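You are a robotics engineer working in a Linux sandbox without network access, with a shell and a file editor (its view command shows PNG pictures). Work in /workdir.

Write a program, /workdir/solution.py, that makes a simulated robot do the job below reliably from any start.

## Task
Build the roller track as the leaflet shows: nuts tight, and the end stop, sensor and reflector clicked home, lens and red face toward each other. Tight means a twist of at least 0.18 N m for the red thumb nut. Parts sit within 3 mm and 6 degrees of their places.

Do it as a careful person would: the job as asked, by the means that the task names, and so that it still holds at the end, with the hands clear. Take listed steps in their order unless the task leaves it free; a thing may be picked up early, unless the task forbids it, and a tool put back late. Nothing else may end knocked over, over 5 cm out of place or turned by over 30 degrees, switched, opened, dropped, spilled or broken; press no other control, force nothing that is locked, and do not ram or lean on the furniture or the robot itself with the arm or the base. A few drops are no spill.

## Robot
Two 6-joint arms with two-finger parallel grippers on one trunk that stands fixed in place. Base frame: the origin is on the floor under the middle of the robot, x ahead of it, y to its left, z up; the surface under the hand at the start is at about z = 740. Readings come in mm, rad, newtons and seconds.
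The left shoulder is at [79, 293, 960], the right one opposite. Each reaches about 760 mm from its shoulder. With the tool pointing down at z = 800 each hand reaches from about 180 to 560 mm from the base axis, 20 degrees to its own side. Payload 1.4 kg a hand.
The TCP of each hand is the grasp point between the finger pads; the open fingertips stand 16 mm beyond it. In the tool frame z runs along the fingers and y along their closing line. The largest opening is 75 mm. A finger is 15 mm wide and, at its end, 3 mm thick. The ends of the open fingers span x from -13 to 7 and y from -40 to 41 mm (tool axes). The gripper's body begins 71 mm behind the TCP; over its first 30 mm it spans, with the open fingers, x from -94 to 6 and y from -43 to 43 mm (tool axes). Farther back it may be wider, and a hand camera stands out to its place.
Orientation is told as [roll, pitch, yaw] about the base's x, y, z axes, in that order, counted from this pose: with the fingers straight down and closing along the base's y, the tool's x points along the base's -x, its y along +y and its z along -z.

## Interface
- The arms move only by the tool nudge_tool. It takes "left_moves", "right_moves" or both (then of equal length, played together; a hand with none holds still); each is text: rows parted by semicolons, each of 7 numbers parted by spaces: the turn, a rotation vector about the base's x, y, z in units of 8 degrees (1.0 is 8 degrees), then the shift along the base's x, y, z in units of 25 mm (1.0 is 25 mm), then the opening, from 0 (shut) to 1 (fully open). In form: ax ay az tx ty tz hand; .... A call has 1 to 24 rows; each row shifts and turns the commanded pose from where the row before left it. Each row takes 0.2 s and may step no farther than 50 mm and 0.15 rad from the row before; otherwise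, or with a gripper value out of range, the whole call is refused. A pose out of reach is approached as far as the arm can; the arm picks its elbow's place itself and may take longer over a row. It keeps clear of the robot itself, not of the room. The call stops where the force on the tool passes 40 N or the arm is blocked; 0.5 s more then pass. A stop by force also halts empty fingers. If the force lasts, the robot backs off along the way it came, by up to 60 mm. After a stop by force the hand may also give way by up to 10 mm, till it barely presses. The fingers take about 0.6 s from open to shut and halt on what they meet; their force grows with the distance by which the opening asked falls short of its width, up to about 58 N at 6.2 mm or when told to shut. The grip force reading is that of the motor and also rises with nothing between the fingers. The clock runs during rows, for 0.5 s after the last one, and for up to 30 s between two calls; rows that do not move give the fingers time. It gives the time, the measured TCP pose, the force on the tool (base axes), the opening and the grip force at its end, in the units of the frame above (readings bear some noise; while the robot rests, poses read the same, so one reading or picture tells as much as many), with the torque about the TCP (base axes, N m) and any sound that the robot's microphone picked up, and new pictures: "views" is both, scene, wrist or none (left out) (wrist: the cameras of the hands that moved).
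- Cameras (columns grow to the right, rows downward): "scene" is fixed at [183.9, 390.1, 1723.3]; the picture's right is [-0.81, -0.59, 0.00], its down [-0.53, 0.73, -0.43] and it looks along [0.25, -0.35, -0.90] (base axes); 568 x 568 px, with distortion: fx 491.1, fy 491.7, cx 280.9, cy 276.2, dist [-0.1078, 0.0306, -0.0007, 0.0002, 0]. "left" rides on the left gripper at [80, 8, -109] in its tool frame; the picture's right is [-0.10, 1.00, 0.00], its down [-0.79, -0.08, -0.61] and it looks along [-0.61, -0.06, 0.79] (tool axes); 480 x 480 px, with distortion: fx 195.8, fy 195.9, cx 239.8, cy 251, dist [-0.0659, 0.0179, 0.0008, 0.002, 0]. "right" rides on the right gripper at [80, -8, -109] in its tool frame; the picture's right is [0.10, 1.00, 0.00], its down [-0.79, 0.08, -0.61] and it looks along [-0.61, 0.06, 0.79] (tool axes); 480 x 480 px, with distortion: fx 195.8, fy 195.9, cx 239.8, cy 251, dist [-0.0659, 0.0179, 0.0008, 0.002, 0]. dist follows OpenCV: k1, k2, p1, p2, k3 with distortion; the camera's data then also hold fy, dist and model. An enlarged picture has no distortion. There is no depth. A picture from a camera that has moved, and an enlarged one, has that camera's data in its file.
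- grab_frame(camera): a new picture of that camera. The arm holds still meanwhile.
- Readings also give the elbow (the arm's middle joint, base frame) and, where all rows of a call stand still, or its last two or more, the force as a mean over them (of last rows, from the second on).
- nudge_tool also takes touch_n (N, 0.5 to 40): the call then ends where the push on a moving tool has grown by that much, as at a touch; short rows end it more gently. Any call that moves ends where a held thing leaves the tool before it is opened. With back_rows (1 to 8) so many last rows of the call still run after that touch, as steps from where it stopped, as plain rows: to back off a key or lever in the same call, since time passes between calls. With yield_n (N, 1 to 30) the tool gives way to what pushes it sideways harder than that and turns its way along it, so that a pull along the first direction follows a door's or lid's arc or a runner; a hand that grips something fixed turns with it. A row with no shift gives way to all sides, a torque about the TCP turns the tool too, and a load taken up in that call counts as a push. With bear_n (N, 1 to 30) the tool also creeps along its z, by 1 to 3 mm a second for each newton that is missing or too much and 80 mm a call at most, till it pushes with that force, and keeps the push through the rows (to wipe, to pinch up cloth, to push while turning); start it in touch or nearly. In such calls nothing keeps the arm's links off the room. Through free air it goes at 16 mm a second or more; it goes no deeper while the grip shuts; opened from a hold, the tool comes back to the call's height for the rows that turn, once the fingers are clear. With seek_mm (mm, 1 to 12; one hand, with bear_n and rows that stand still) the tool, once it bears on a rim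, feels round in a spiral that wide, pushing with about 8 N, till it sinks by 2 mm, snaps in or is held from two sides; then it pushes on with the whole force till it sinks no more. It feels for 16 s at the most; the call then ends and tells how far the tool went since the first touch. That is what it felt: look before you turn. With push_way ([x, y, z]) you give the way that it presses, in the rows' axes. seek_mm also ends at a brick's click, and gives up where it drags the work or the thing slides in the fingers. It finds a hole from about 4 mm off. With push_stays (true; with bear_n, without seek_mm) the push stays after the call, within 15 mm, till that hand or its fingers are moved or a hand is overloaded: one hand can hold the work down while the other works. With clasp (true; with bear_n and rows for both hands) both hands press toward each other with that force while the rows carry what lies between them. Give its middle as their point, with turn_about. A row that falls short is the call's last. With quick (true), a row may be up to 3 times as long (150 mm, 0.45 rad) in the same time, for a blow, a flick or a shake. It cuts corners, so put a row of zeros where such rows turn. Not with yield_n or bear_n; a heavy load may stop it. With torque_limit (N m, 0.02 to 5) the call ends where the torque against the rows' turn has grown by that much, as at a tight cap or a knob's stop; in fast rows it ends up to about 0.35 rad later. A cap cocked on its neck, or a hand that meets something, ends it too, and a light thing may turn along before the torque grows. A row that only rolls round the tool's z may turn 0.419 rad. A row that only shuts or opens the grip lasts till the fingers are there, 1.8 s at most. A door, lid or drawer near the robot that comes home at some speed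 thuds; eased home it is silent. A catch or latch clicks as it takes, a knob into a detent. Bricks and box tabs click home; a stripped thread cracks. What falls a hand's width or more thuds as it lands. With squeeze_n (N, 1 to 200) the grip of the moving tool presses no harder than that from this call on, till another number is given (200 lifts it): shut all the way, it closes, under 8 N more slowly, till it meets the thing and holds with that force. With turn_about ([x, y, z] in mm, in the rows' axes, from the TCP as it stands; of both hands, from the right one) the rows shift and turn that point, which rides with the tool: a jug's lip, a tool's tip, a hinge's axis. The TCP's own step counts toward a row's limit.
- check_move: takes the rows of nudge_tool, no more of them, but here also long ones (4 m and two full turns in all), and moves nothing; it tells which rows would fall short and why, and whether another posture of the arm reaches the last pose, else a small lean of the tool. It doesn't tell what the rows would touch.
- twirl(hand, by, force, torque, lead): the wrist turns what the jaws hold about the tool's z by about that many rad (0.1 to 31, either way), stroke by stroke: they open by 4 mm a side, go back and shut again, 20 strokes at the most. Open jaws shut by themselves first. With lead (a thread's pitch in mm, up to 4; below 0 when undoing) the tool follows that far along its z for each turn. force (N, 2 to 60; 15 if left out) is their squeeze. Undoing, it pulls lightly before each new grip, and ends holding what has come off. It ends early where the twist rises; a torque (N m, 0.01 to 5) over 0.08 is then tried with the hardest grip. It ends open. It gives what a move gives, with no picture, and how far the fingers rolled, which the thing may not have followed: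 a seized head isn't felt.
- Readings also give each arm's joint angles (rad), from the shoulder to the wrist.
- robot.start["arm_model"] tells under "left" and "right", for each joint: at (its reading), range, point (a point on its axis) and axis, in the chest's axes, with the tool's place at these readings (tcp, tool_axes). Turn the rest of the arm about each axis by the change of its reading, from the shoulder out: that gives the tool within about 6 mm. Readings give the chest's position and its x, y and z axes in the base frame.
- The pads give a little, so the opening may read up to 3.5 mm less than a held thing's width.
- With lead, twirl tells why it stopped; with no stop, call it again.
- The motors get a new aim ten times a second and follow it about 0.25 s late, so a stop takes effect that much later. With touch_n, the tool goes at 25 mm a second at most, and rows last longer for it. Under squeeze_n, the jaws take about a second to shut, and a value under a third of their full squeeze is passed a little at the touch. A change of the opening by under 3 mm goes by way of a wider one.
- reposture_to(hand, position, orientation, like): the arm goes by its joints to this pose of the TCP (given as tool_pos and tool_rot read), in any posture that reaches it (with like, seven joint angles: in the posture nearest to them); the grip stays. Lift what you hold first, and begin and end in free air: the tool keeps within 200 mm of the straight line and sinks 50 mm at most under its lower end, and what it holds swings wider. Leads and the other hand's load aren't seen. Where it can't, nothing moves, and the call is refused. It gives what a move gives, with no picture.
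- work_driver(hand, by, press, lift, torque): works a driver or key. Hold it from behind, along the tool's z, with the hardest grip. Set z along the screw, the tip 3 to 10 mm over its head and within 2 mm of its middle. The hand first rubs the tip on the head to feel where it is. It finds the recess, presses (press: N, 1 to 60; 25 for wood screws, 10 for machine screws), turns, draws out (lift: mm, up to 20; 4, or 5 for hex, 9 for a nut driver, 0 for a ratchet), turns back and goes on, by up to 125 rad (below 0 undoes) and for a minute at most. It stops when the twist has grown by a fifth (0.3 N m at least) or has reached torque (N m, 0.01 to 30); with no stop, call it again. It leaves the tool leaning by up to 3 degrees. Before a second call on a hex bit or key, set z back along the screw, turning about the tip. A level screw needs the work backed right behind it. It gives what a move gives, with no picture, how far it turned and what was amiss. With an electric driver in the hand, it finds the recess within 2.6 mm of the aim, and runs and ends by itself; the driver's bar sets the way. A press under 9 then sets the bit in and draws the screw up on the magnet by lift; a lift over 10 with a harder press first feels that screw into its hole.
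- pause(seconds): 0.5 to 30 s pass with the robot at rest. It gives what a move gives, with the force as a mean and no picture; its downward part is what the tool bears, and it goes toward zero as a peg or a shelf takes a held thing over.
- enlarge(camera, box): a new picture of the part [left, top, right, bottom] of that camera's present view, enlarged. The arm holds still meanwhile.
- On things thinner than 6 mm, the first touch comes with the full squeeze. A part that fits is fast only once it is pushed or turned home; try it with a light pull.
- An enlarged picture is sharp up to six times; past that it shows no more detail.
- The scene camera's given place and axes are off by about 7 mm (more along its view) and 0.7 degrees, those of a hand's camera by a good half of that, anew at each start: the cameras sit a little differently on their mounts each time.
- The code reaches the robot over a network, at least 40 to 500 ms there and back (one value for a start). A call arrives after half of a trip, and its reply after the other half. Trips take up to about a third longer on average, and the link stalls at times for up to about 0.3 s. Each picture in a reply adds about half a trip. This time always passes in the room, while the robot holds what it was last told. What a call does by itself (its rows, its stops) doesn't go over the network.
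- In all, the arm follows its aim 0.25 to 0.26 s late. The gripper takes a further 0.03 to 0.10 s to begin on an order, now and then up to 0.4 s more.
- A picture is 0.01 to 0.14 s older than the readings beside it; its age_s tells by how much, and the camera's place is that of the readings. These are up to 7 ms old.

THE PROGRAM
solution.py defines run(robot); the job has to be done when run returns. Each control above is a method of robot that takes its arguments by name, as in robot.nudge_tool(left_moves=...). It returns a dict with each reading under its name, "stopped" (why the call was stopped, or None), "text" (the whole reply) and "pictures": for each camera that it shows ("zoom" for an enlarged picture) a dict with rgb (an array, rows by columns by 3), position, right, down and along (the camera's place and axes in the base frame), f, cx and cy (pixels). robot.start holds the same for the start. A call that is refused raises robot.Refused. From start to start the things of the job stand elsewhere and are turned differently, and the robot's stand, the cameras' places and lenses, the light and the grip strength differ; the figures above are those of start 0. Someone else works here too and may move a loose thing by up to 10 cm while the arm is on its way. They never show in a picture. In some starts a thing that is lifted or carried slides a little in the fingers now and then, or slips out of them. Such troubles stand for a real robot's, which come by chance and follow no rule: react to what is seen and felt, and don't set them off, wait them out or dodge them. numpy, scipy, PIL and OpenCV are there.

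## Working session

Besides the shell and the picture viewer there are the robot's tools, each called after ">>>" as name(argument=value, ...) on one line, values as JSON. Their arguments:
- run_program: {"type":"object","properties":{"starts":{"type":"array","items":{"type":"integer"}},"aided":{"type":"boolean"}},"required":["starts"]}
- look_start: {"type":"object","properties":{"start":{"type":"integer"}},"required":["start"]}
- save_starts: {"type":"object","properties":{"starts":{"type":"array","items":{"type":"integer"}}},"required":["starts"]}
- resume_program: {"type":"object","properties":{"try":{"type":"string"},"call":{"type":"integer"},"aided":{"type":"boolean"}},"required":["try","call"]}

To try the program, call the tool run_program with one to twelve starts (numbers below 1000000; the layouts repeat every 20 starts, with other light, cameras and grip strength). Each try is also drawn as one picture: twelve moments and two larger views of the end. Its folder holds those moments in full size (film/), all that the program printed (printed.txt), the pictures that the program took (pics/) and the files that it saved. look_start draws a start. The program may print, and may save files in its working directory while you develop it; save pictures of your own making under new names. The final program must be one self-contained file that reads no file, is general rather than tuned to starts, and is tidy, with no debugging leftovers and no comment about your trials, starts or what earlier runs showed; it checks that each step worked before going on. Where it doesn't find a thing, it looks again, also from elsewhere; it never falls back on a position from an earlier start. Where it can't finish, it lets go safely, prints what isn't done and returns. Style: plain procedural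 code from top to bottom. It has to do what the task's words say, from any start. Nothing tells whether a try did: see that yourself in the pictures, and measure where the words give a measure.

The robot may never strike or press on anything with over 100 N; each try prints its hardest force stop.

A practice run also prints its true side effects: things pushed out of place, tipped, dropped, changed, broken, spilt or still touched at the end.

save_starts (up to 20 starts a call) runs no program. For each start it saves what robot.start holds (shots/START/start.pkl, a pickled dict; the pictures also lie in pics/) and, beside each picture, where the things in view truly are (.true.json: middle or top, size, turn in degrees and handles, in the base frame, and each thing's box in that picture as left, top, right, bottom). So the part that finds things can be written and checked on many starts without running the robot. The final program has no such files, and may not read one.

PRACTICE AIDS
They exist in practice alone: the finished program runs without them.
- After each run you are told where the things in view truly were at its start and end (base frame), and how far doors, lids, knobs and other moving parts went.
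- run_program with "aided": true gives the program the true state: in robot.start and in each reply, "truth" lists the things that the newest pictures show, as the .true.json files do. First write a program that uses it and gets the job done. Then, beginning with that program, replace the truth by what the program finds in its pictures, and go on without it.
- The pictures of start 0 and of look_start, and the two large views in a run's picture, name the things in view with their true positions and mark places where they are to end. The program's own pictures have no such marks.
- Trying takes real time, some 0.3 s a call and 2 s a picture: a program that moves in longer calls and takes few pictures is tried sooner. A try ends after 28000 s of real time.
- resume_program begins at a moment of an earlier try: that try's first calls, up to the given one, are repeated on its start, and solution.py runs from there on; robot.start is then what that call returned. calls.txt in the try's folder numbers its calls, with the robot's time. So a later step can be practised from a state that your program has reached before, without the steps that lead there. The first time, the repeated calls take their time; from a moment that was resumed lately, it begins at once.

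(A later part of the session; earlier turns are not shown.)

```bash
cd /workdir && cat src/a_head.py src/b_kin.py src/c_models.py
```

```text
"""Builds the roller track that the leaflet shows, with two soft arms and their hand cameras.

Lengths are in mm and poses are 4 x 4 matrices in the base frame.  Parts are measured by fitting
edge models to pictures; every fit also refines a model of the arms' errors.
"""
from functools import lru_cache
from itertools import product

import cv2
import numpy as np
from scipy.linalg import eigh
from scipy.spatial import ConvexHull
from scipy.spatial.transform import Rotation

TABLE = 740.0
HANDS = ('left', 'right')
SIDE = {'left': 1, 'right': -1}
UP = np.array([0.0, 0.0, 1.0])


# ---------------------------------------------------------------- geometry

def shift(x=0.0, y=0.0, z=0.0):
    T = np.eye(4)
    T[:3, 3] = x, y, z
    return T


def spin(axis, angle):
    T = np.eye(4)
    j, k = (axis + 1) % 3, (axis + 2) % 3
    T[j, j] = T[k, k] = np.cos(angle)
    T[k, j] = np.sin(angle)
    T[j, k] = -T[k, j]
    return T


def rot_x(degrees):
    return spin(0, np.radians(degrees))


def rot_y(degrees):
    return spin(1, np.radians(degrees))


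def rot_z(degrees):
    return spin(2, np.radians(degrees))


def inverse(T):
    out = np.eye(4)
    out[:3, :3] = T[:3, :3].T
    out[:3, 3] = -T[:3, :3].T @ T[:3, 3]
    return out


def apply(T, points):
    return np.asarray(points, float) @ T[:3, :3].T + T[:3, 3]


def nudged(T, d):
    """T shifted by d[:3] and turned about its own origin by d[3:], both in the outer axes."""
    out = np.eye(4)
    out[:3, :3] = cv2.Rodrigues(np.array(d[3:6], float))[0] @ T[:3, :3]
    out[:3, 3] = T[:3, 3] + d[:3]
    return out


def gap(A, B):
    """The d with nudged(B, d) == A."""
    return np.r_[A[:3, 3] - B[:3, 3], Rotation.from_matrix(A[:3, :3] @ B[:3, :3].T).as_rotvec()]


def unit(v):
    return v / np.maximum(np.linalg.norm(v, axis=-1, keepdims=True), 1e-9)


def yaw_of(T):
    return np.degrees(np.arctan2(T[1, 0], T[0, 0]))


def wrap(degrees, period=360.0):
    return (degrees + period / 2) % period - period / 2


def on_table(x, y, yaw=0.0):
    return shift(x, y, TABLE) @ rot_z(yaw)


# ---------------------------------------------------------------- arm kinematics

JOINT_LOW = np.array([-2.583, -1.536, 0.26, -1.536, 0.035, -2.059])
JOINT_HIGH = np.array([3.019, 2.059, 3.054, 1.536, 3.107, 2.059])
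TOOL_DOWN = rot_y(180)


def chain(hand, q):
    """The tool's pose, and a point on each joint's axis with that axis."""
    s = -SIDE[hand]
    links = ((shift(60, 300 * SIDE[hand], 960), 2, s, 0), (shift(20, 0, 0), 1, 1, 0), (shift(0, 0, 264), 1, 1, 0),
             (shift(-60, 0, 245), 1, 1, 0), (shift(0, 0, 74), 0, s, np.pi / 2), (np.eye(4), 2, s, 0))
    T, points, axes = np.eye(4), [], []
    for (link, axis, sign, zero), angle in zip(links, q):
        T = T @ link @ spin(axis, sign * (angle - zero))
        points.append(T[:3, 3])
        axes.append(sign * T[:3, axis])
    return T @ shift(44, 0, 166.3), np.array(points), np.array(axes)


def forward(hand, q):
    return chain(hand, q)[0]


def jacobian(hand, q):
    T, points, axes = chain(hand, q)
    return T, np.vstack([np.cross(axes, T[:3, 3] - points).T, axes.T])


def joints_for(hand, T):
    """Joint angles for a tool pose or a stack of them; the arm is stretched toward one out of reach."""
    s = -SIDE[hand]
    x, y, z, place = (T[..., :3, k] for k in range(4))
    wrist = place - 44 * x - 166.3 * z - (60, 300 * SIDE[hand], 960)
    heading = np.arctan2(wrist[..., 1], wrist[..., 0])
    cos, sin = np.cos(heading), np.sin(heading)
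    pitch = np.arctan2(cos * z[..., 0] + sin * z[..., 1], -z[..., 2])
    yaw = np.arcsin(np.clip(cos * z[..., 1] - sin * z[..., 0], -1, 1))
    unrolled = -np.stack([np.cos(pitch) * cos, np.cos(pitch) * sin, np.sin(pitch)], -1)
    roll = np.arctan2(-(unrolled * y).sum(-1), (unrolled * x).sum(-1))
    out, up = np.hypot(wrist[..., 0], wrist[..., 1]) - 20 - 74 * np.sin(pitch), wrist[..., 2] + 74 * np.cos(pitch)
    fore, bent = np.hypot(60, 245), np.arctan2(60, 245)
    elbow = np.arccos(np.clip((out ** 2 + up ** 2 - 264 ** 2 - fore ** 2) / (2 * 264 * fore), -1, 1))
    shoulder = np.arctan2(out, up) - np.arctan2(fore * np.sin(elbow), 264 + fore * np.cos(elbow))
    return np.stack([s * heading, shoulder, elbow + bent, np.pi - pitch - shoulder - elbow - bent, np.pi / 2 - s * yaw, s * roll], -1)


# ---------------------------------------------------------------- models of the things

MARK, GREEN, GREY, BLACK, BLUE, YELLOW, RED, ORANGE, WOOD, NOTHING, HAND = range(11)


def new_model():
    return {'solids': [], 'points': np.zeros((0, 3)), 'tangents': np.zeros((0, 3)), 'tubes': [], 'colours': set()}


def add_line(model, a, b, margin=0.7):
    a, b = np.array(a, float), np.array(b, float)
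    length = np.linalg.norm(b - a)
    along = np.linspace(margin, length - margin, max(int(length - 2 * margin) + 1, 1))
    model['points'] = np.vstack([model['points'], a + along[:, None] * (b - a) / length])
    model['tangents'] = np.vstack([model['tangents'], np.tile((b - a) / length, (len(along), 1))])


def add_ring(model, centre, axis, radius):
    u = unit(np.cross(axis, [0.3, 0.5, 0.8]))
    v = np.cross(axis, u)
    angle = np.linspace(0, 2 * np.pi, int(max(24, 6 * radius)), endpoint=False)[:, None]
    model['points'] = np.vstack([model['points'], centre + radius * (np.cos(angle) * u + np.sin(angle) * v)])
    model['tangents'] = np.vstack([model['tangents'], np.cos(angle) * v - np.sin(angle) * u])


def add_hull(model, corners, colour, side_colour=None):
    corners = np.array(corners, float)
    planes = np.unique(np.round(ConvexHull(corners).equations, 5), axis=0)
    colours = np.where(np.abs(planes[:, 2]) < 0.5, side_colour or colour, colour)
    centre = corners.mean(0)
    model['colours'].add(colour)
    model['solids'].append({'planes': planes, 'colours': colours, 'centre': centre, 'corners': corners,
                            'reach': np.linalg.norm(corners - centre, axis=1).max()})


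def add_box(model, xs, ys, zs, colour, edges='all', side_colour=None):
    add_hull(model, [(x, y, z) for x in xs for y in ys for z in zs], colour, side_colour)
    ring = [(xs[0], ys[0]), (xs[1], ys[0]), (xs[1], ys[1]), (xs[0], ys[1])]
    for a, b in zip(ring, ring[1:] + ring[:1]):
        if edges:
            add_line(model, (*a, zs[1]), (*b, zs[1]))
        if edges == 'all':
            add_line(model, (*a, zs[0]), (*b, zs[0]))
            add_line(model, (*a, zs[0]), (*a, zs[1]))


def add_tube(model, a, b, radius, colour, rings=(0, 1), sides=True):
    a, b = np.array(a, float), np.array(b, float)
    axis, half = unit(b - a), np.linalg.norm(b - a) / 2
    model['colours'].add(colour)
    model['solids'].append({'axis': axis, 'half': half, 'radius': radius, 'colour': colour, 'centre': (a + b) / 2,
                            'reach': np.hypot(half, radius)})
    for end in rings:
        add_ring(model, (a, b)[end], axis, radius)
    if sides:
        model['tubes'].append((a, b, radius))


def both(half, middle=0.0):
    return middle - half, middle + half


def add_hole(model, x, z, radius):
    add_tube(model, (x, 0, z - 1), (x, 0, z + 0.05), radius, MARK, rings=(1,), sides=False)


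# In the plate's frame x runs toward the end stop and y away from the label; z starts at the table.
PLATE_TOP, STUD_TOP, SOCKET_TOP = 12.0, 70.0, 24.0
RAIL_HEIGHT, STRIP_HEIGHT, NUT_HEIGHT = 34.0, 12.0, 15.0
STUD_X, STUD_Y = 125.0, 62.0
NOTCHES = 32.0 * np.arange(-3, 4)
CRADLE_NOTCHES = 36.0 * np.arange(-3, 4)
SOCKET_X, SOCKET_Y, SLOT_X = 64.0, 94.0, 156.0


def plate_model():
    model = new_model()
    add_box(model, both(169.4), both(107.5), (0, PLATE_TOP), GREY, edges='top', side_colour=GREEN)
    add_box(model, (-110, 10), (-100.7, -82.5), (PLATE_TOP, PLATE_TOP + 0.1), MARK, edges='top')
    add_box(model, both(8.2, SLOT_X), both(29), (PLATE_TOP, SOCKET_TOP), BLACK)
    for side in (-1, 1):
        add_box(model, both(10.1, SOCKET_X), both(10.1, side * SOCKET_Y), (PLATE_TOP, SOCKET_TOP), BLACK)
        for x in both(STUD_X):
            add_tube(model, (x, side * STUD_Y, PLATE_TOP), (x, side * STUD_Y, STUD_TOP - 1), 2.8, GREY)
    return model


def rail_model():
    model, top = new_model(), RAIL_HEIGHT
    add_box(model, both(140), both(8), (0, 25), BLUE, edges=None)
    ends = [[(-140, 0), (-140, top)]]
    for x in NOTCHES:
        ends += [[(x - 5, top), (x - 3.1, top - 2.3), (x - 3.1, 25)], [(x + 3.1, 25), (x + 3.1, top - 2.3), (x + 5, top)]]
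    ends.append([(140, top), (140, 0)])
    for start, end in zip(ends[::2], ends[1::2]):
        add_hull(model, [(x, y, z) for x, z in start + end for y in both(8)], BLUE)
    profile = sum(ends, [])
    for (x, z), (next_x, next_z) in zip(profile, profile[1:] + profile[:1]):
        add_line(model, (x, -8, z), (x, 8, z))
        for y in both(8):
            add_line(model, (x, y, z), (next_x, y, next_z))
    for x in both(STUD_X):
        add_hole(model, x, top, 3.6)
    return model


def strip_model():
    model = new_model()
    add_box(model, both(140), both(8), (0, STRIP_HEIGHT), YELLOW)
    for x in both(STUD_X):
        add_hole(model, x, STRIP_HEIGHT, 3.7)
    return model


def roller_model(colour):
    model = new_model()
    add_tube(model, (-51.7, 0, 0), (51.7, 0, 0), 9, colour)
    for side in (-1, 1):
        add_tube(model, (side * 51.7, 0, 0), (side * 67, 0, 0), 2.5, GREY, rings=(1,))
    return model


def nut_model():
    model = new_model()
    add_tube(model, (0, 0, 4), (0, 0, NUT_HEIGHT), 12.7, RED)
    add_hole(model, 0, NUT_HEIGHT, 3.2)
    return model


def stop_model():
    model = new_model()
    add_box(model, both(25), both(4), (0, 60), BLACK)
    return model


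def sensor_model():
    """The lens looks along +x, and so points the black triangle on top."""
    model = new_model()
    add_box(model, both(5.5), both(5.5), (0, 51), BLACK)
    add_box(model, (-12, 10), both(9.6), (51, 77.5), YELLOW)
    add_tube(model, (10, 0, 64), (12, 0, 64), 4.5, MARK, rings=(1,), sides=False)
    add_hull(model, [(x, y, z) for x, y in ((6, 0), (-8, -5.5), (-8, 5.5)) for z in (77, 77.6)], BLACK)
    return model


def reflector_model():
    """The red face looks along +x."""
    model = new_model()
    add_box(model, both(5.5), both(5.5), (0, 51), BLACK)
    add_box(model, (-4.7, 5.3), both(11.4), (51, 80), BLACK)
    add_box(model, (5.3, 6), both(10.4), (52, 79.3), RED)
    return model


def cradle_model():
    model = new_model()
    add_box(model, both(128), both(62), (0, 4), WOOD, edges=None)
    cuts = np.r_[-128, np.add.outer(CRADLE_NOTCHES, both(3.6)).ravel(), 128]
    for ys in ((-62, -56), (56, 62)):
        add_box(model, both(128), ys, (4, 17.5), WOOD, edges=None)
        for xs in zip(cuts[::2], cuts[1::2]):
            add_box(model, xs, ys, (17.5, 23.3), WOOD, edges='top')
    return model


def holder_model():
    model = new_model()
    add_box(model, both(95), both(35), (0, 6), WOOD, edges='top', side_colour=GREEN)
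    for xs, ys in ((both(9, 65), both(30)), (both(11, -5), both(11)), (both(11, -70), both(11))):
        add_box(model, xs, ys, (6, 14.4), WOOD, edges='top')
    return model


def table_model(outline):
    model = new_model()
    add_hull(model, [(x, y, z) for x, y in outline for z in (-30, 0)], GREEN)
    return model


@lru_cache(maxsize=32)
def finger_model(opening):
    """The true outline of both fingers, in the tool's frame."""
    model = new_model()
    cuts = ((16, 5.7, -5.3, 0, 2.73), (0, 6.4, -19, 0, 5.03), (-12.6, 7.1, -28.9, 0.5, 6.77), (-45, 7.1, -54.4, 1.5, 20.2))
    for side in (-1, 1):
        rings = [[(x, side * (opening / 2 + y), z) for x, y in ((front, inner), (front, outer), (back, inner), (back, inner + 2))]
                 for z, front, back, inner, outer in cuts]
        for low, high in zip(rings, rings[1:]):
            add_hull(model, low + high, BLACK)
            for a, b in zip(low[:3], high):
                add_line(model, a, b, 0.27)
        for b in rings[0][1:3]:
            add_line(model, rings[0][0], b, 0.27)
    return model


@lru_cache(maxsize=32)
def gripper_model(opening):
    """All of the hand that can run into things."""
    model = new_model()
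    model.update(solids=list(finger_model(opening)['solids']), points=finger_model(opening)['points'])
    for side in (-1, 1):
        add_box(model, (-72, 7), sorted((side * opening / 2, side * (opening / 2 + 20))), (-71, -45), BLACK)
    add_box(model, (-94, 7), both(46), (-101, -71), BLACK)
    add_box(model, (-80, 70), both(30), (-190, -101), BLACK)
    add_box(model, both(15, 80), both(22), both(15, -109), BLACK)
    return model


@lru_cache(maxsize=32)
def hand_model(opening):
    """A generous outline of the hand, which tells what it hides."""
    model = new_model()
    for side in (-1, 1):
        corners = ((8, -1.5, 18.5), (8, 5, 18.5), (-8, -1.5, 18.5), (-8, 5, 18.5), (9, -1.5, -71), (9, 27, -50),
                   (9, 27, -71), (-80, -1.5, -71), (-80, 12, -71))
        add_hull(model, [(x, side * (opening / 2 + y), z) for x, y, z in corners], HAND)
    add_box(model, (-96, 10), both(56), (-105, -60), HAND, edges=None)
    add_tube(model, (-44, 0, -105), (-44, 0, -200), 36, HAND, rings=(), sides=False)
    return model
```

```bash
cd /workdir && cat src/d_vision.py
```

```text
# ---------------------------------------------------------------- pictures

def ramp(x, low, high):
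    return np.clip((x - low) / (high - low), 0, 1)


def log_colours(rgb):
    """Greenness, warmth and brightness of each pixel."""
    r, g, b = np.moveaxis(np.log(rgb.astype(np.float32) + 5), -1, 0)
    return g - (r + b) / 2, r - b, (r + g + b) / 3


def colour_cast(picture):
    """The camera's cast, told by the green table that fills much of the picture."""
    green, warm, light = log_colours(cv2.blur(picture['rgb'], (5, 5)))
    table = (green > 0.125) & (green < 0.45) & (np.abs(warm) < 0.5) & (light > 3.9)
    for _ in range(3):
        middle = np.median(green[table]), np.median(warm[table])
        table = (np.abs(green - middle[0]) < 0.06) & (np.abs(warm - middle[1]) < 0.1) & (light > 3.9)
    return middle[0] - 0.195, middle[1] + 0.09


def make_view(picture, cast):
    """A picture with its lens data and a soft map for each colour of the kit."""
    rgb = picture['rgb'].astype(np.float32)
    green, warm, light = log_colours(cv2.GaussianBlur(rgb, (0, 0), 0.8))
    green, warm = green - cast[0], warm - cast[1]
    maps = np.zeros((HAND + 1,) + green.shape, np.float32)
    maps[GREEN] = ramp(green, 0.06, 0.15) * ramp(warm, -0.75, -0.4) * ramp(warm, 0.6, 0.3)
    table = (maps[GREEN] > 0.9) & (light > 3.8)
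    light = light - (np.percentile(light[table], 70) if table.sum() > 3000 else 4.6)
    dull = ramp(np.abs(warm), 0.6, 0.35) * ramp(green, -0.25, -0.15)
    maps[BLACK] = ramp(light, -0.45, -0.9) * dull * ramp(green, 0.22, 0.12)
    maps[GREEN] *= 1 - maps[BLACK]
    maps[BLUE] = ramp(warm, -0.35, -0.9)
    strong = ramp(warm, 0.45, 1.0)
    hue = green / np.maximum(warm, 0.3)
    maps[YELLOW] = strong * ramp(hue, 0.14, 0.26)
    maps[RED] = ramp(warm, 0.3, 0.8) * ramp(hue, -0.08, -0.22)
    maps[ORANGE] = strong * ramp(hue, 0.26, 0.14) * ramp(hue, -0.22, -0.08) * ramp(warm, 0.7, 1.1)
    maps[WOOD] = ramp(warm, 0.12, 0.25) * ramp(warm, 1.0, 0.7) * ramp(np.abs(green - 0.03), 0.16, 0.08)
    maps[GREY] = ramp(np.abs(green), 0.15, 0.06) * ramp(np.abs(warm), 0.35, 0.2) * ramp(light, -0.9, -0.45)
    return {'rgb': rgb, 'maps': maps, 'light': light, 'f': np.array([picture['f'], picture.get('fy', picture['f'])]),
            'centre': np.array([picture['cx'], picture['cy']]), 'dist': np.array(picture.get('dist', np.zeros(5)), float),
            'size': np.array(green.shape[::-1])}


def distort(xy, dist):
    k1, k2, p1, p2, k3 = dist
    x, y = xy[..., 0], xy[..., 1]
    r2 = x * x + y * y
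    gain = 1 + r2 * (k1 + r2 * (k2 + r2 * k3))
    return np.stack([x * gain + 2 * p1 * x * y + p2 * (r2 + 2 * x * x), y * gain + p1 * (r2 + 2 * y * y) + 2 * p2 * x * y], -1)


def project(view, points):
    """Pixels of points that are given in the camera's frame."""
    xy = np.clip(points[..., :2] / np.maximum(points[..., 2:], 1e-3), -3, 3)
    return distort(xy, view['dist']) * view['f'] + view['centre']


def rays(view, pixels):
    seen = (np.asarray(pixels, float) - view['centre']) / view['f']
    xy = seen.copy()
    for _ in range(12 if view['dist'].any() else 0):
        xy = xy + 0.9 * (seen - distort(xy, view['dist']))
    return unit(np.concatenate([xy, np.ones(xy.shape[:-1] + (1,))], -1))


def inside(view, pixels, margin=3):
    return np.all((pixels > margin) & (pixels < view['size'] - 1 - margin), axis=-1)


def lookup(image, pixels):
    pixels = pixels.astype(np.float32)
    return cv2.remap(image, pixels[..., 0], pixels[..., 1], cv2.INTER_LINEAR, borderMode=cv2.BORDER_REPLICATE)


def cast_rays(directions, bodies):
    """What rays from the camera hit first: distance, colour, surface normal and body number.

    bodies are pairs of a model and its pose in the camera's frame."""
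    count = len(directions)
    depth, colour = np.full(count, 1e6), np.full(count, NOTHING)
    normal, owner = np.zeros((count, 3)), np.full(count, -1)
    for number, (model, T) in enumerate(bodies):
        origin, local = inverse(T)[:3, 3], directions @ T[:3, :3]
        for solid in model['solids']:
            to_centre = solid['centre'] - origin
            along = local @ to_centre
            near = np.nonzero((to_centre @ to_centre - along ** 2 < solid['reach'] ** 2) & (along > -solid['reach']))[0]
            if not len(near):
                continue
            d = local[near]
            if 'planes' in solid:
                n, offset = solid['planes'][:, :3], solid['planes'][:, 3]
                slope = d @ n.T
                t = -(n @ origin + offset) / np.where(np.abs(slope) < 1e-9, 1e-9, slope)
                entries = np.where(slope < 0, t, -1e9)
                face = entries.argmax(1)
                enter, leave = entries.max(1), np.where(slope >= 0, t, 1e9).min(1)
                faces, shades = n[face], solid['colours'][face]
            else:
                axis = solid['axis']
                slope, height = d @ axis, to_centre @ axis
                slope = np.where(np.abs(slope) < 1e-9, 1e-9, slope)
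                flat, centre = d - slope[:, None] * axis, to_centre - height * axis
                a, b = np.maximum((flat ** 2).sum(1), 1e-12), flat @ centre
                root = b * b - a * (centre @ centre - solid['radius'] ** 2)
                width = np.sqrt(np.maximum(root, 0)) / a
                cap, wall = height / slope - solid['half'] / np.abs(slope), b / a - width
                enter = np.maximum(cap, wall)
                leave = np.where(root > 0, np.minimum(height / slope + solid['half'] / np.abs(slope), b / a + width), -1)
                faces = np.where((cap > wall)[:, None], -np.sign(slope)[:, None] * axis, unit(flat * wall[:, None] - centre))
                shades = np.full(len(d), solid['colour'])
            hit = (enter < leave) & (enter > 0) & (enter < depth[near])
            rows = near[hit]
            depth[rows], colour[rows], owner[rows] = enter[hit], shades[hit], number
            normal[rows] = faces[hit] @ T[:3, :3].T
    return depth, colour, normal, owner


def edge_samples(view, model, T, others, spacing=4.0):
    """Points on those edges of the model that the camera sees, with the colour on either side."""
    points, tangents = [model['points']], [model['tangents']]
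    eye = inverse(T)[:3, 3]
    for a, b, radius in model['tubes']:
        axis, length = unit(b - a), np.linalg.norm(b - a)
        out = eye - a - ((eye - a) @ axis) * axis
        lean = radius / max(np.linalg.norm(out), radius)
        along = np.arange(0.7, length - 0.5)[:, None]
        for sign in (1, -1):
            points.append(a + along * axis + radius * (lean * unit(out) + sign * np.sqrt(1 - lean ** 2) * np.cross(axis, unit(out))))
            tangents.append(np.tile(axis, (len(along), 1)))
    points, tangents = np.vstack(points), np.vstack(tangents)
    seen = apply(T, points)
    pixels = project(view, seen)
    step = project(view, apply(T, points + 0.1 * tangents)) - pixels
    length = np.where((seen[:, 2] > 10) & inside(view, pixels, 5), 10 * np.linalg.norm(step, axis=1), 0)
    keep = np.nonzero(np.diff(np.floor(np.cumsum(np.minimum(length, spacing)) / spacing), prepend=0) > 0)[0]
    points, tangents, seen, pixels = points[keep], tangents[keep], seen[keep], pixels[keep]
    across = unit(step[keep])[:, ::-1] * [-1, 1]
    probes = pixels + np.array([-2.5, -0.3, 0.3, 2.5])[:, None, None] * across
    depth, colour, normal, owner = cast_rays(rays(view, probes).reshape(-1, 3), [(model, T)] + others)
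    depth, colour, owner = (a.reshape(4, -1) for a in (depth, colour, owner))
    normal = normal.reshape(4, -1, 3)
    distance = np.linalg.norm(seen, axis=1)
    slack = 1.5 + 4 * distance / view['f'][0]
    clear = (depth[1:3].min(0) > distance - slack) & (depth[1:3].max(0) > distance - 0.5 * slack) & (owner[1:3] == 0).any(0)
    clear &= (colour[0] == colour[1]) & (colour[2] == colour[3]) & (colour != HAND).all(0)
    flat = ((normal[0] * normal[1]).sum(1) > 0.5) & ((normal[2] * normal[3]).sum(1) > 0.5)
    crease = flat & (((normal[1] * normal[2]).sum(1) < 0.8) | (np.abs(depth[1] - depth[2]) > 2 * slack))
    good = clear & ((colour[1] != colour[2]) | (crease & (colour[1] != GREEN) & (colour[1] != BLACK)))
    colour = np.where(np.isin(colour[1:3], (MARK, NOTHING)).any(0), MARK, colour[1:3])
    return points[good], tangents[good], across[good], colour[0][good], colour[1][good]


def colour_steps(view, places, before, after):
    """How much each place has of the colour before an edge rather than the colour after it."""
    value = np.zeros(places.shape[:2], np.float32)
    for colours, sign in ((before, 1), (after, -1)):
        for colour in np.unique(colours):
            rows = colours == colour
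            value[rows] += sign * lookup(view['maps'][colour], places[rows])
    return value


def find_edges(view, pixels, across, before, after, reach):
    """For each sample the offset (pixels) to the matching edge of the picture, and a weight."""
    span = int(reach) + 5
    offsets = np.arange(-span, span + 0.1, 0.5)
    places = pixels[:, None] + offsets[None, :, None] * across[:, None]
    sideways = 1.2 * across[:, None, ::-1] * [1, -1]
    profile = sum(lookup(view['rgb'], places + k * sideways) for k in (-1, 0, 1)) / 3
    value = colour_steps(view, places, before, after)
    step = sum(np.roll(value, k, 1) - np.roll(value, -k, 1) for k in (2, 4, 6)) / 3
    contrast = np.linalg.norm(np.roll(profile, -3, 1) - np.roll(profile, 3, 1), axis=2)
    same = before == after
    step = np.minimum(step, 1.2) * ramp(contrast, 3, 15) + 0.15 * ramp(contrast, 0, 150) * (step > 0.3)
    step[same] = 0.6 * contrast[same] / (contrast[same] + 12) if reach <= 3 else 0
    step = np.where(np.abs(offsets) <= reach, step * (1 - 0.35 * (offsets / reach) ** 2), 0)
    best, rows = step.argmax(1), np.arange(len(pixels))
    strength = step[rows, best]
    for _ in range(2):
        window = np.clip(best[:, None] + np.arange(-5, 6), 0, len(offsets) - 1)
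        local = profile[rows[:, None], window]
        slope = (np.diff(local, axis=1) * unit(local[:, -1] - local[:, 0])[:, None]).sum(2)
        slope = np.maximum(slope - 0.3 * slope.max(1, keepdims=True), 0) + 1e-6
        found = offsets[best] + (slope * np.arange(-2.25, 2.3, 0.5)).sum(1) / slope.sum(1)
        best = np.clip(np.round((found + span) * 2).astype(int), 0, len(offsets) - 1)
    return found, ramp(strength, 0.2, 0.6) * np.where(same, 0.5, 1) * inside(view, pixels + found[:, None] * across)


def edge_rows(view, T, points, tangents):
    """Pixels and normals of edge samples, and how a nudge of the body moves each along its normal."""
    seen = apply(T, points)
    pixels = project(view, seen)
    slopes = np.stack([project(view, seen + 0.01 * axis) - pixels for axis in np.eye(3)], -1) / 0.01
    across = unit(np.einsum('nij,nj->ni', slopes, tangents @ T[:3, :3].T))[:, ::-1] * [-1, 1]
    linear = np.einsum('ni,nij->nj', across, slopes)
    return pixels, across, np.hstack([linear, np.cross(seen - T[:3, 3], linear)])


def best_slide(view, pixels, across, before, after, reach):
    """The shift in the picture that best lays the model's outline on the colours."""
    rows = np.nonzero(before != after)[0]
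    rows = rows[::max(1, len(rows) // 150)]
    stride = max(1.5, reach / 16)
    grid = np.mgrid[-16:17, -16:17].reshape(2, -1).T * stride
    grid = grid[np.linalg.norm(grid, axis=1) <= reach]
    score = 0
    for sign in (-1, 1):
        places = (pixels[rows] + sign * (1.5 + stride) * across[rows])[:, None] + grid
        score = score - sign * (colour_steps(view, places, before[rows], after[rows]) * inside(view, places, 0)).mean(0)
    return grid[np.argmax(score * (1 - 0.3 * (grid ** 2).sum(1) / reach ** 2))]


def fit_model(view, model, guess, spread, others):
    """Fits a model's pose in the camera's frame, from a guess with the covariance spread.

    Gives the pose, the information that the picture alone holds about it, the number of samples on
    the outline, the share of them that was found, and that share for the worst way of moving."""
    T, prior = guess, np.linalg.inv(spread)
    failed = {'pose': guess, 'information': np.zeros((6, 6)), 'count': 0, 'share': 0.0, 'support': 0.0}
    points, tangents, across, before, after = edge_samples(view, model, T, others)
    if (before != after).sum() < 8:
        return failed
    pixels, across, J = edge_rows(view, T, points, tangents)
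    doubt = 2.5 * np.sqrt(np.mean(np.einsum('ni,ij,nj->n', J, spread, J)))
    if doubt > 5:
        slide = best_slide(view, pixels, across, before, after, min(1.3 * doubt, 130))
        weight = 20 / len(J) / max(1.5, doubt / 12) ** 2
        T = nudged(T, np.linalg.solve(weight * J.T @ J + prior, weight * J.T @ (across @ slide)))
    reaches = [r for r in (24, 16, 11, 8) if r < 0.6 * doubt] + [6, 4, 3, 2.5, 2]
    for reach in reaches:
        if reach not in (4, 2.5):
            points, tangents, across, before, after = edge_samples(view, model, T, others)
        if (before != after).sum() < 8:
            return failed
        pixels, across, J = edge_rows(view, T, points, tangents)
        found, weight = find_edges(view, pixels, across, before, after, reach)
        noise = max(0.35, reach / 6)
        base = weight * min(0.5, 60 / max(weight.sum(), 1)) / noise ** 2
        d = np.zeros(6)
        for width in (3, 2, 1.5, 1, 1):
            w = base / (1 + ((found - J @ d) / (1.5 * noise * width)) ** 2) ** 2
            H = (J * w[:, None]).T @ J
            d = np.linalg.solve(H + prior, J.T @ (w * found) + prior @ gap(guess, T))
        T = nudged(T, d)
    outline = before != after
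    matched = (weight > 0.3) & (np.abs(found - J @ d) < 1.2)
    told = outline | (before == MARK)
    floor = 3 * np.diag(np.repeat((J ** 2).mean(0).reshape(2, 3).sum(1), 3))
    support = eigh(J[told & matched].T @ J[told & matched] + floor, J[told].T @ J[told] + floor, eigvals_only=True)[0]
    return {'pose': T, 'information': H, 'count': int(outline.sum()), 'share': matched[outline].mean(), 'support': support}
```

```bash
cd /workdir && cat src/e_belief.py src/f_motion.py
```

```text
# ---------------------------------------------------------------- what the robot believes

# frames: for each name its parent, its pose there, its model and its six places in the covariance.
# A hand's pose follows from the joint readings, their backlash, steady offsets and a passing wobble.
frames, arms, session = {}, {}, {}
BACKLASH = np.array([35, 10, 8, 8, 10, 12]) * 1e-4
WOBBLE = 0.0028
VIEWS_KEPT = 16
LYING = (4, 4, 0.1, 0.001, 0.001, 0.04)


def camera_mount(hand):
    return shift(80, 8 * SIDE[hand], -109) @ rot_z(5.71 * SIDE[hand]) @ rot_y(-37.7) @ rot_z(90)


def new_slot(sigmas):
    size = len(session['cov'])
    session['cov'] = np.pad(session['cov'], (0, 6))
    session['cov'][size:, size:] = np.diag(np.square(sigmas))
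    return slice(size, size + 6)


def put(name, parent, pose, sigmas, model=None):
    """Enters a thing, or enters it anew, with errors of its own."""
    if name not in frames:
        frames[name] = {'slot': new_slot(sigmas), 'model': None}
    frames[name].update(parent=parent, pose=pose, model=model or frames[name]['model'])
    slot = frames[name]['slot']
    session['cov'][slot] = session['cov'][:, slot] = 0
    doubt(name, sigmas)


def doubt(name, sigmas):
    slot = arms[name]['wobble slot'] if name in HANDS else frames[name]['slot']
    session['cov'][slot, slot] += np.diag(np.square(np.broadcast_to(sigmas, 6)))


def true_joints(hand):
    arm = arms[hand]
    return arm['read'] - arm['play'] * arm['backlash'] + arm['offsets'] + arm['wobble']


def where(name):
    if name is None:
        return np.eye(4)
    return forward(name, true_joints(name)) if name in HANDS else where(frames[name]['parent']) @ frames[name]['pose']


def relative(name, base):
    return inverse(where(base)) @ where(name)


def carried(slopes, start, end):
    """How a nudge of the pose start moves the pose end that rides on it."""
    return np.vstack([slopes[:3] + np.cross(slopes[3:].T, end[:3, 3] - start[:3, 3]).T, slopes[3:]])


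def in_axes(T):
    return np.kron(np.eye(2), T[:3, :3])


def slopes_of(name):
    """How each error in the covariance nudges a frame."""
    slopes = np.zeros((6, len(session['cov'])))
    if name in HANDS:
        arm, J = arms[name], jacobian(name, true_joints(name))[1]
        slopes[:, arm['offsets slot']], slopes[:, arm['wobble slot']], slopes[:, arm['backlash slot']] = J, J, -J * arm['play']
    elif name is not None:
        parent = frames[name]['parent']
        slopes = carried(slopes_of(parent), where(parent), where(name))
        slopes[:, frames[name]['slot']] += in_axes(where(parent))
    return slopes


def relative_slopes(name, base):
    return in_axes(where(base)).T @ (slopes_of(name) - carried(slopes_of(base), where(base), where(name)))


def sigmas_of(name, base='table'):
    slopes = relative_slopes(name, base)
    return np.sqrt(np.abs(np.diag(slopes @ session['cov'] @ slopes.T)))


def tie(name, parent, source=None):
    """Lets a frame ride on a parent, from where it (or source) is now and with the errors of that."""
    slopes, slot = relative_slopes(source or name, parent), frames[name]['slot']
    cross = slopes @ session['cov']
    own = cross @ slopes.T
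    frames[name].update(pose=relative(source or name, parent), parent=parent)
    session['cov'][slot], session['cov'][:, slot] = cross, cross.T
    session['cov'][slot, slot] = own


def absorb(slopes, information, pull):
    """The Kalman step for a measurement in information form."""
    cross = session['cov'] @ slopes.T
    gain = cross @ np.linalg.inv(np.eye(6) + information @ slopes @ cross)
    change = gain @ pull
    cov = session['cov'] - gain @ information @ cross.T
    session['cov'] = (cov + cov.T) / 2
    for frame in frames.values():
        frame['pose'] = nudged(frame['pose'], change[frame['slot']])
    for arm in arms.values():
        for error in ('offsets', 'wobble', 'backlash'):
            arm[error] = arm[error] + change[arm[error + ' slot']]


def read_joints(reply, hand):
    T = shift(*reply[hand + '_tool_pos'])
    T[:3, :3] = Rotation.from_euler('xyz', reply[hand + '_tool_rot']).as_matrix()
    return joints_for(hand, T @ TOOL_DOWN)


def take_readings(reply):
    for hand, arm in arms.items():
        step = read_joints(reply, hand) - arm['read']
        arm['read'] = arm['read'] + step
        arm['play'] = np.clip(arm['play'] + step / np.maximum(arm['backlash'], 0.001), -1, 1)
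        arm['width'] = reply[hand + '_gripper_width']
        arm['force'] = np.array(reply[hand + '_wrist_force'])
        keep, slot = np.exp(-np.abs(step).sum() / 0.8), arm['wobble slot']
        arm['wobble'] = keep * arm['wobble']
        session['cov'][slot] *= keep
        session['cov'][:, slot] *= keep
        doubt(hand, np.hypot(WOBBLE * np.sqrt(1 - keep ** 2), np.clip(np.abs(step), 0.0003, 0.001)))
    return reply


def begin(robot):
    frames.clear()
    session.update(robot=robot, cov=np.zeros((0, 0)), casts={}, views=0)
    put('table', None, shift(0, 0, TABLE - 1), (0, 0, 3, 0, 0, 0), table_model([(200, -900), (200, 900), (1200, -900), (1200, 900)]))
    for hand in HANDS:
        q = read_joints(robot.start, hand)
        arms[hand] = {'read': q, 'aim': q, 'opening': 75.0, 'holds': None, 'astray': False, 'loaded': False, 
                      'way': np.zeros(6), 'sag': np.zeros(6), 'stick': STICTION, 'push': np.zeros(6),
                      'play': np.zeros(6), 'offsets': np.zeros(6), 'wobble': np.zeros(6),
                      'backlash': BACKLASH, 'backlash slot': new_slot(0.6 * BACKLASH),
                      'offsets slot': new_slot([0.015, 0.015, 0.015, 0.045, 0.045, 0.045]), 'wobble slot': new_slot([WOBBLE] * 6)}
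        put(hand + ' camera', hand, camera_mount(hand), (3.5, 3.5, 3.5, 0.005, 0.005, 0.005))
    take_readings(robot.start)


# ---------------------------------------------------------------- looking

def things(kind=''):
    return [name for name, frame in frames.items() if frame['model'] and name != 'table' and name.startswith(kind)]


def arm_bodies(hand, with_links):
    """Models and poses of the parts of an arm that can hide things."""
    bodies = [(hand_model(arms[hand]['width']), where(hand))]
    if with_links:
        links, points = new_model(), chain(hand, true_joints(hand))[1]
        for a, b in ((points[1], points[2]), (points[2], points[3]), (points[3], points[4]),
                     apply(where(hand), [(90, 0, -100), (-44, 0, -150)])):
            add_tube(links, a, b, 45, HAND, rings=(), sides=False)
        bodies.append((links, np.eye(4)))
    return bodies


def snap(hand):
    """A new view of a hand's camera; the place it was taken from becomes a frame of its own."""
    picture = session['robot'].grab_frame(camera=hand)['pictures'][hand]
    if hand not in session['casts']:
        session['casts'][hand] = colour_cast(picture)
    view = make_view(picture, session['casts'][hand])
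    session['views'] += 1
    frame = f"view {session['views'] % VIEWS_KEPT}"
    put(frame, None, np.eye(4), np.zeros(6))
    tie(frame, None, hand + ' camera')
    to_camera = inverse(where(frame))
    view.update(hand=hand, frame=frame,
                bodies=[(model, to_camera @ T) for side in HANDS for model, T in arm_bodies(side, side != hand)])
    return view


def pixels_of(view, name, points):
    """Where a view shows points of a frame; those behind the camera are left out."""
    seen = apply(relative(name, view['frame']), points)
    return project(view, seen[seen[:, 2] > 0.3 * np.linalg.norm(seen, axis=1)])


def zoom(view, name, points, margin=12):
    """An enlarged view of these points of a frame, or None if they are out of sight."""
    pixels = pixels_of(view, name, points)
    pixels = pixels[inside(view, pixels)]
    if not len(pixels):
        return None
    half = np.clip(np.ptp(pixels, axis=0).max() / 2 + margin, 40, 200)
    middle = np.clip((pixels.min(0) + pixels.max(0)) / 2, half, view['size'] - half)
    box = [int(round(v)) for v in (*(middle - half), *(middle + half))]
    picture = session['robot'].enlarge(camera=view['hand'], box=box)['pictures']['zoom']
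    return {**view, **make_view(picture, session['casts'][view['hand']])}


def surroundings(view, name):
    to_camera = inverse(where(view['frame']))
    return [(frames[thing]['model'], to_camera @ where(thing)) for thing in things() + ['table'] if thing != name] + view['bodies']


def try_fit(view, name, model=None, others=None, slack=0.0):
    """Fits a thing in a view, without believing the result yet; slack (mm) widens the search."""
    guess, slopes = relative(name, view['frame']), relative_slopes(name, view['frame'])
    pixel = np.linalg.norm(guess[:3, 3]) / view['f'][0]
    search = 2 * slopes @ session['cov'] @ slopes.T + np.diag(np.repeat([0.5 * pixel + slack, 0.002 + 0.004 * slack], 3) ** 2)
    fit = fit_model(view, model or frames[name]['model'], guess, search, surroundings(view, name) if others is None else others)
    move = gap(fit['pose'], guess)
    soften = np.linalg.inv(np.eye(6) + fit['information'] @ np.diag(np.repeat([0.05 + 0.1 * pixel, 0.0007], 3) ** 2))
    return {**fit, 'information': soften @ fit['information'], 'pull': soften @ (fit['information'] + np.linalg.inv(search)) @ move,
            'surprise': move @ np.linalg.solve(search, move), 'merit': fit['share'] + fit['support'], 'slack': slack}


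def measure(view, name, blame=None):
    """Fits a thing in a view and takes the result over.  None: not in sight; False: not where expected.

    A surprise is laid on the thing, or on the frame blame."""
    fit = try_fit(view, name)
    for slack in (4, 10):
        if fit['count'] >= 10 and fit['merit'] < 1.45:
            wider = try_fit(view, name, slack=slack)
            fit = wider if wider['merit'] > fit['merit'] + 0.15 and wider['count'] > 0.6 * fit['count'] else fit
    note('fit', view, name, fit)
    if fit['count'] < 10:
        return None
    if fit['share'] < 0.6 or fit['support'] < 0.3:
        return False
    if fit['surprise'] > 20 or fit['slack']:
        doubt(blame or name, (fit['slack'] + np.sqrt(fit['surprise'] / 10)) * np.repeat([1, 0.004], 3))
    absorb(relative_slopes(name, view['frame']), fit['information'], fit['pull'])
    return True


def likeness(view, model, T):
    """How well a model at the pose T in the camera's frame explains the colours that it covers."""
    outline = project(view, apply(T, model['points']))
    low, high = np.maximum(outline.min(0), 0), np.minimum(outline.max(0), view['size'] - 1)
    pixels = np.stack(np.meshgrid(*np.linspace(low, high, 50).T), -1).reshape(-1, 2)
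    colour, owner = cast_rays(rays(view, pixels), [(model, T)] + view['bodies'])[1::2]
    x, y = np.clip(np.round(pixels), 0, view['size'] - 1).astype(int)[(owner == 0) & (colour != MARK)].T
    return view['maps'][colour[(owner == 0) & (colour != MARK)], y, x].sum() / (len(x) + 5)


def measure_fingers(view):
    """Ties the camera to the fingers that it sees."""
    hand = view['hand']
    fit = try_fit(view, hand, finger_model(arms[hand]['width']), [])
    if fit['share'] > 0.7:
        absorb(relative_slopes(hand, view['frame']), fit['information'], fit['pull'])


# ---------------------------------------------------------------- moving

STICTION = np.array([5, 14, 10, 7, 8, 8]) * 1e-3
STIFFNESS = np.array([80, 80, 80, 15, 15, 15]) * 1e3
SCATTER = np.array([25, 40, 40, 30, 25, 30]) * 1e-4
JOINT_STEP = np.array([0.09, 0.08, 0.09, 0.12, 0.12, 0.13])
TRAVEL_HEIGHT = 125.0


class Trouble(Exception):
    """A step did not work out."""


def tool_pose(position, heading=0.0, pitch=0.0, roll=0.0):
    """Fingers down, then leaning forward by pitch, with forward turned to heading."""
    return shift(*position) @ rot_z(heading) @ rot_y(-pitch) @ rot_z(roll) @ TOOL_DOWN


def strain(hand, T):
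    """How awkward a tool pose (or each of a stack) is for an arm: about 0 to 3, infinite where out of reach."""
    q = joints_for(hand, T) - arms[hand]['offsets']
    base, elbow, yaw = q[..., 0], q[..., 2], q[..., 4]
    spare = np.minimum(q - JOINT_LOW, JOINT_HIGH - q)[..., [1, 3, 4, 5]].min(-1)
    cost = 2 * ramp(elbow, 1.1, 0.45) ** 2 + ramp(elbow, 2.2, 2.8) + ramp(spare, 0.3, 0.06) + 0.3 * np.abs(yaw - np.pi / 2)
    return np.where((elbow < 0.45) | (elbow > 2.8) | (spare < 0.06) | (np.abs(base) > 1.25), np.inf, cost + ramp(base, 0.7, 1.25))


def toward_shoulder(hand, T):
    return unit(np.array([60, 300 * SIDE[hand], T[2, 3]]) - T[:3, 3])


def raised(hand, T, height):
    """The tool pose T lifted, and drawn in or leant as far as the arm's reach demands."""
    back = toward_shoulder(hand, T)
    for step in range(30):
        for lean in (0, 0.01 * step):
            pose = nudged(T, np.r_[height * UP + 5 * step * back, lean * np.cross(UP, back)])
            if strain(hand, pose) < 2.6 + 0.05 * step:
                return pose
    raise Trouble('there is no way up from here')


def line(hand, start, goal):
    """Joint angles along a straight line of the tool."""
    d = gap(goal, start)
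    count = int(np.linalg.norm(d[:3]) / 8 + np.linalg.norm(d[3:]) / 0.05) + 1
    return [joints_for(hand, nudged(start, d * k / count)) for k in range(1, count + 1)]


def paced(hand, path, speed):
    """The path from the present joints on, cut into rows that the arm can follow; speed is in mm a row."""
    corners = np.array([true_joints(hand), *path])
    fine = np.vstack([np.linspace(a, b, int(np.abs(b - a).max() / 0.03) + 1, endpoint=False)
                      for a, b in zip(corners, corners[1:])] + [corners[-1]])
    poses = [forward(hand, q) for q in fine]
    steps = np.array([gap(b, a) for a, b in zip(poses, poses[1:])])
    slow = np.where(fine[1:, 2] < 0.9, 0.6, 1)
    cost = np.max([np.linalg.norm(steps[:, :3], axis=1) / speed, np.linalg.norm(steps[:, 3:], axis=1) / 0.11,
                   np.abs(np.diff(fine, axis=0) / JOINT_STEP).max(1) / slow], axis=0)
    clock = np.r_[0, np.cumsum(cost + 1e-9)]
    count = int(clock[-1]) + 1 + (clock[-1] > 0.5) + (clock[-1] > 3)
    shares = np.minimum(np.minimum(np.arange(1, count + 1) * 0.5, np.arange(count, 0, -1) * 0.4), 1)
    times = np.cumsum(shares) / shares.sum() * clock[-1]
    return np.stack([np.interp(times, clock, fine[:, j]) for j in range(6)], 1)


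def aims_for(hand, rows, push):
    """The commands that take the true joints through these rows, against stiction and backlash, and build up a push."""
    arm, aims = arms[hand], []
    moved_to, aim = true_joints(hand), arm['aim'] - arm['push']
    for k, q in enumerate(rows, 1):
        moving = np.abs(q - moved_to) > 0.0006
        arm['way'] = np.where(moving, np.sign(q - moved_to), 0 if arm['loaded'] else arm['way'])
        fresh = q - arm['offsets'] - arm['wobble'] + arm['sag'] + np.where(moving, arm['way'] * (arm['stick'] + arm['backlash']), arm['play'] * arm['backlash'])
        aim = np.where(moving | arm['loaded'], fresh, aim)
        moved_to, arm['loaded'] = np.where(moving, q, moved_to), False
        aims.append(aim + arm['push'] + (push - arm['push']) * k / len(rows))
    arm['push'] = push
    return aims


def rows_for(hand, aims, opening=None):
    arm, rows = arms[hand], []
    opening = arm['opening'] if opening is None else opening
    for aim in aims:
        aim = np.clip(aim, JOINT_LOW + [0, 0, 0.12, 0, 0, 0], JOINT_HIGH)
        d = gap(forward(hand, aim), forward(hand, arm['aim']))
        parts = int(max(np.linalg.norm(d[:3]) / 49, np.linalg.norm(d[3:]) / 0.148)) + 1
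        rows += [np.r_[np.degrees(d[3:]) / 8 / parts, d[:3] / 25 / parts, opening / 75]] * parts
        arm['aim'] = aim
    return rows


def lose_aim(hand):
    """The robot has shifted its command by itself; the next free move tells where to."""
    arm = arms[hand]
    arm.update(aim=arm['read'] + arm['sag'], push=np.zeros(6), astray=True)


def play(rows, **options):
    """Sends rows for one hand or both.  Returns why the arm stopped, if it did."""
    count = max(len(r) for r in rows.values())
    rows = {hand: r + [np.r_[np.zeros(6), r[-1][6]]] * (count - len(r)) for hand, r in rows.items()}
    for first in range(0, count, 24):
        texts = {hand + '_moves': ';'.join(' '.join(f'{v:.5f}' for v in row) for row in r[first:first + 24])
                 for hand, r in rows.items()}
        reply = take_readings(session['robot'].nudge_tool(**texts, **options))
        note('reply', reply)
        for hand in rows:
            arms[hand]['opening'] = 75 * rows[hand][0][6]
        if reply['stopped']:
            for hand in rows:
                lose_aim(hand)
            return reply['stopped']
    return None


def learn_lag(hand, before, goal):
    """Learns from an arrival in free air how far each joint stays behind its command."""
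    arm = arms[hand]
    if arm['astray']:
        arm.update(aim=arm['read'] + arm['sag'] + arm['way'] * arm['stick'], astray=False)
        return
    short = np.clip(goal - true_joints(hand), -0.015, 0.015) * (np.abs(goal - before) > 0.0006)
    arm['sag'] = arm['sag'] + (0.25 + 0.4 * ramp(np.abs(goal - before).sum(), 0.1, 1)) * short
    arm['stick'] = np.clip(arm['stick'] + 0.15 * short * arm['way'], 0.3 * STICTION, 2.5 * STICTION)


def follow(paths, speed=36, opening=None, pushes=None):
    """Takes hands along joint paths.  Where they touch something, pushes gives what each joint is to lead by."""
    rows, before = {}, {}
    for hand, path in paths.items():
        before[hand] = true_joints(hand)
        aims = aims_for(hand, paced(hand, path, speed), pushes[hand] if pushes else np.zeros(6))
        rows[hand] = rows_for(hand, aims + aims[-1:], opening)
        arms[hand]['loaded'] = bool(pushes)
    stopped = play(rows)
    if stopped:
        raise Trouble('the arm was stopped: ' + stopped)
    for hand, path in paths.items():
        note('arrive', hand, before[hand], path[-1], pushes)
        if not pushes:
            learn_lag(hand, before[hand], path[-1])


def push_for(hand, force, point=None):
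    """What the joints have to lead by for the tool to push with this force at a point."""
    T, J = jacobian(hand, true_joints(hand))
    lever = np.zeros(3) if point is None else point - T[:3, 3]
    return J.T @ np.r_[force, np.cross(lever, force)] / STIFFNESS


def slide(hand, goal, speed=12, force=None, point=None):
    follow({hand: line(hand, where(hand), goal)}, speed, pushes=None if force is None else {hand: push_for(hand, force, point)})


def settle(hand, goal, points, tolerance, upright=0.4, tries=4):
    """Brings points that ride on the tool to where the tool pose goal has them.  Tells whether they are there.

    A joint that breaks loose overshoots a little, so as few joints are moved as will do."""
    weights = np.r_[1, 1, upright, 25, 25, 25]
    for attempt in range(tries + 1):
        q = true_joints(hand)
        T, J = jacobian(hand, q)
        misses = np.array([weights * gap(goal @ shift(*point), T @ shift(*point)) for point in points])
        close = np.linalg.norm(misses, axis=1).max() < tolerance
        if close or attempt == tries:
            return close
        slopes, best = np.vstack([weights[:, None] * carried(J, T, T @ shift(*point)) for point in points]), np.inf
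        for chosen in list(product((0, 1), repeat=6))[1:]:
            A = slopes * chosen
            step = np.linalg.solve(A.T @ A + 100 * np.eye(6), A.T @ misses.ravel())
            expected = np.sum((misses.ravel() - A @ step) ** 2) + np.sum((A * SCATTER) ** 2)
            if expected < best and np.abs(step) @ chosen > 0.0007:
                best, aim = expected, q + step
        follow({hand: [aim]}, 12)


def bear(hand, force, rows=3, **options):
    """Lets the robot itself press straight down.  Returns its reply."""
    arm = arms[hand]
    down = np.linalg.solve(jacobian(hand, true_joints(hand))[1], np.r_[-UP, 0, 0, 0])
    way = unit(jacobian(hand, arm['read'])[1][:3] @ down)
    play({hand: rows_for(hand, [arm['aim']] * rows)}, bear_n=force, push_way=way.tolist(), **options)
    lose_aim(hand)


def relax(hands):
    follow({hand: [true_joints(hand)] for hand in hands}, pushes={hand: np.zeros(6) for hand in hands})


def set_fingers(openings):
    play({hand: rows_for(hand, [arms[hand]['aim']] * 2, opening) for hand, opening in openings.items()})


def at_travel_height(hand, T):
    points = [(0, 0, 18), (95, 0, -94), (95, 0, -124)]
    if arms[hand]['holds']:
        points = np.vstack([points, apply(relative(arms[hand]['holds'], hand), frames[arms[hand]['holds']]['model']['points'])])
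    return raised(hand, T, max(0, TABLE + TRAVEL_HEIGHT - apply(T, points)[:, 2].min()))


def route(hand, goal):
    """A path to a tool pose: straight if that is close by, else up, across and down."""
    now = where(hand)
    d = gap(goal, now)
    if np.linalg.norm(d[:2]) < 25 and np.abs(joints_for(hand, goal) - true_joints(hand))[4:].max() < 0.25:
        return line(hand, now, goal)
    top = at_travel_height(hand, goal)
    return line(hand, now, at_travel_height(hand, now)) + [joints_for(hand, top)] + line(hand, top, goal)


def rest_pose(hand):
    return tool_pose((300, 450 * SIDE[hand], 960), 20 * SIDE[hand], 10)


def stand_aside(hand):
    if np.linalg.norm(gap(rest_pose(hand), where(hand))[:3]) > 40:
        follow({hand: route(hand, rest_pose(hand))})


def other(hand):
    return HANDS[hand == 'left']


def travel(hand, goal, opening=None):
    stand_aside(other(hand))
    follow({hand: route(hand, goal)}, opening=opening)
```

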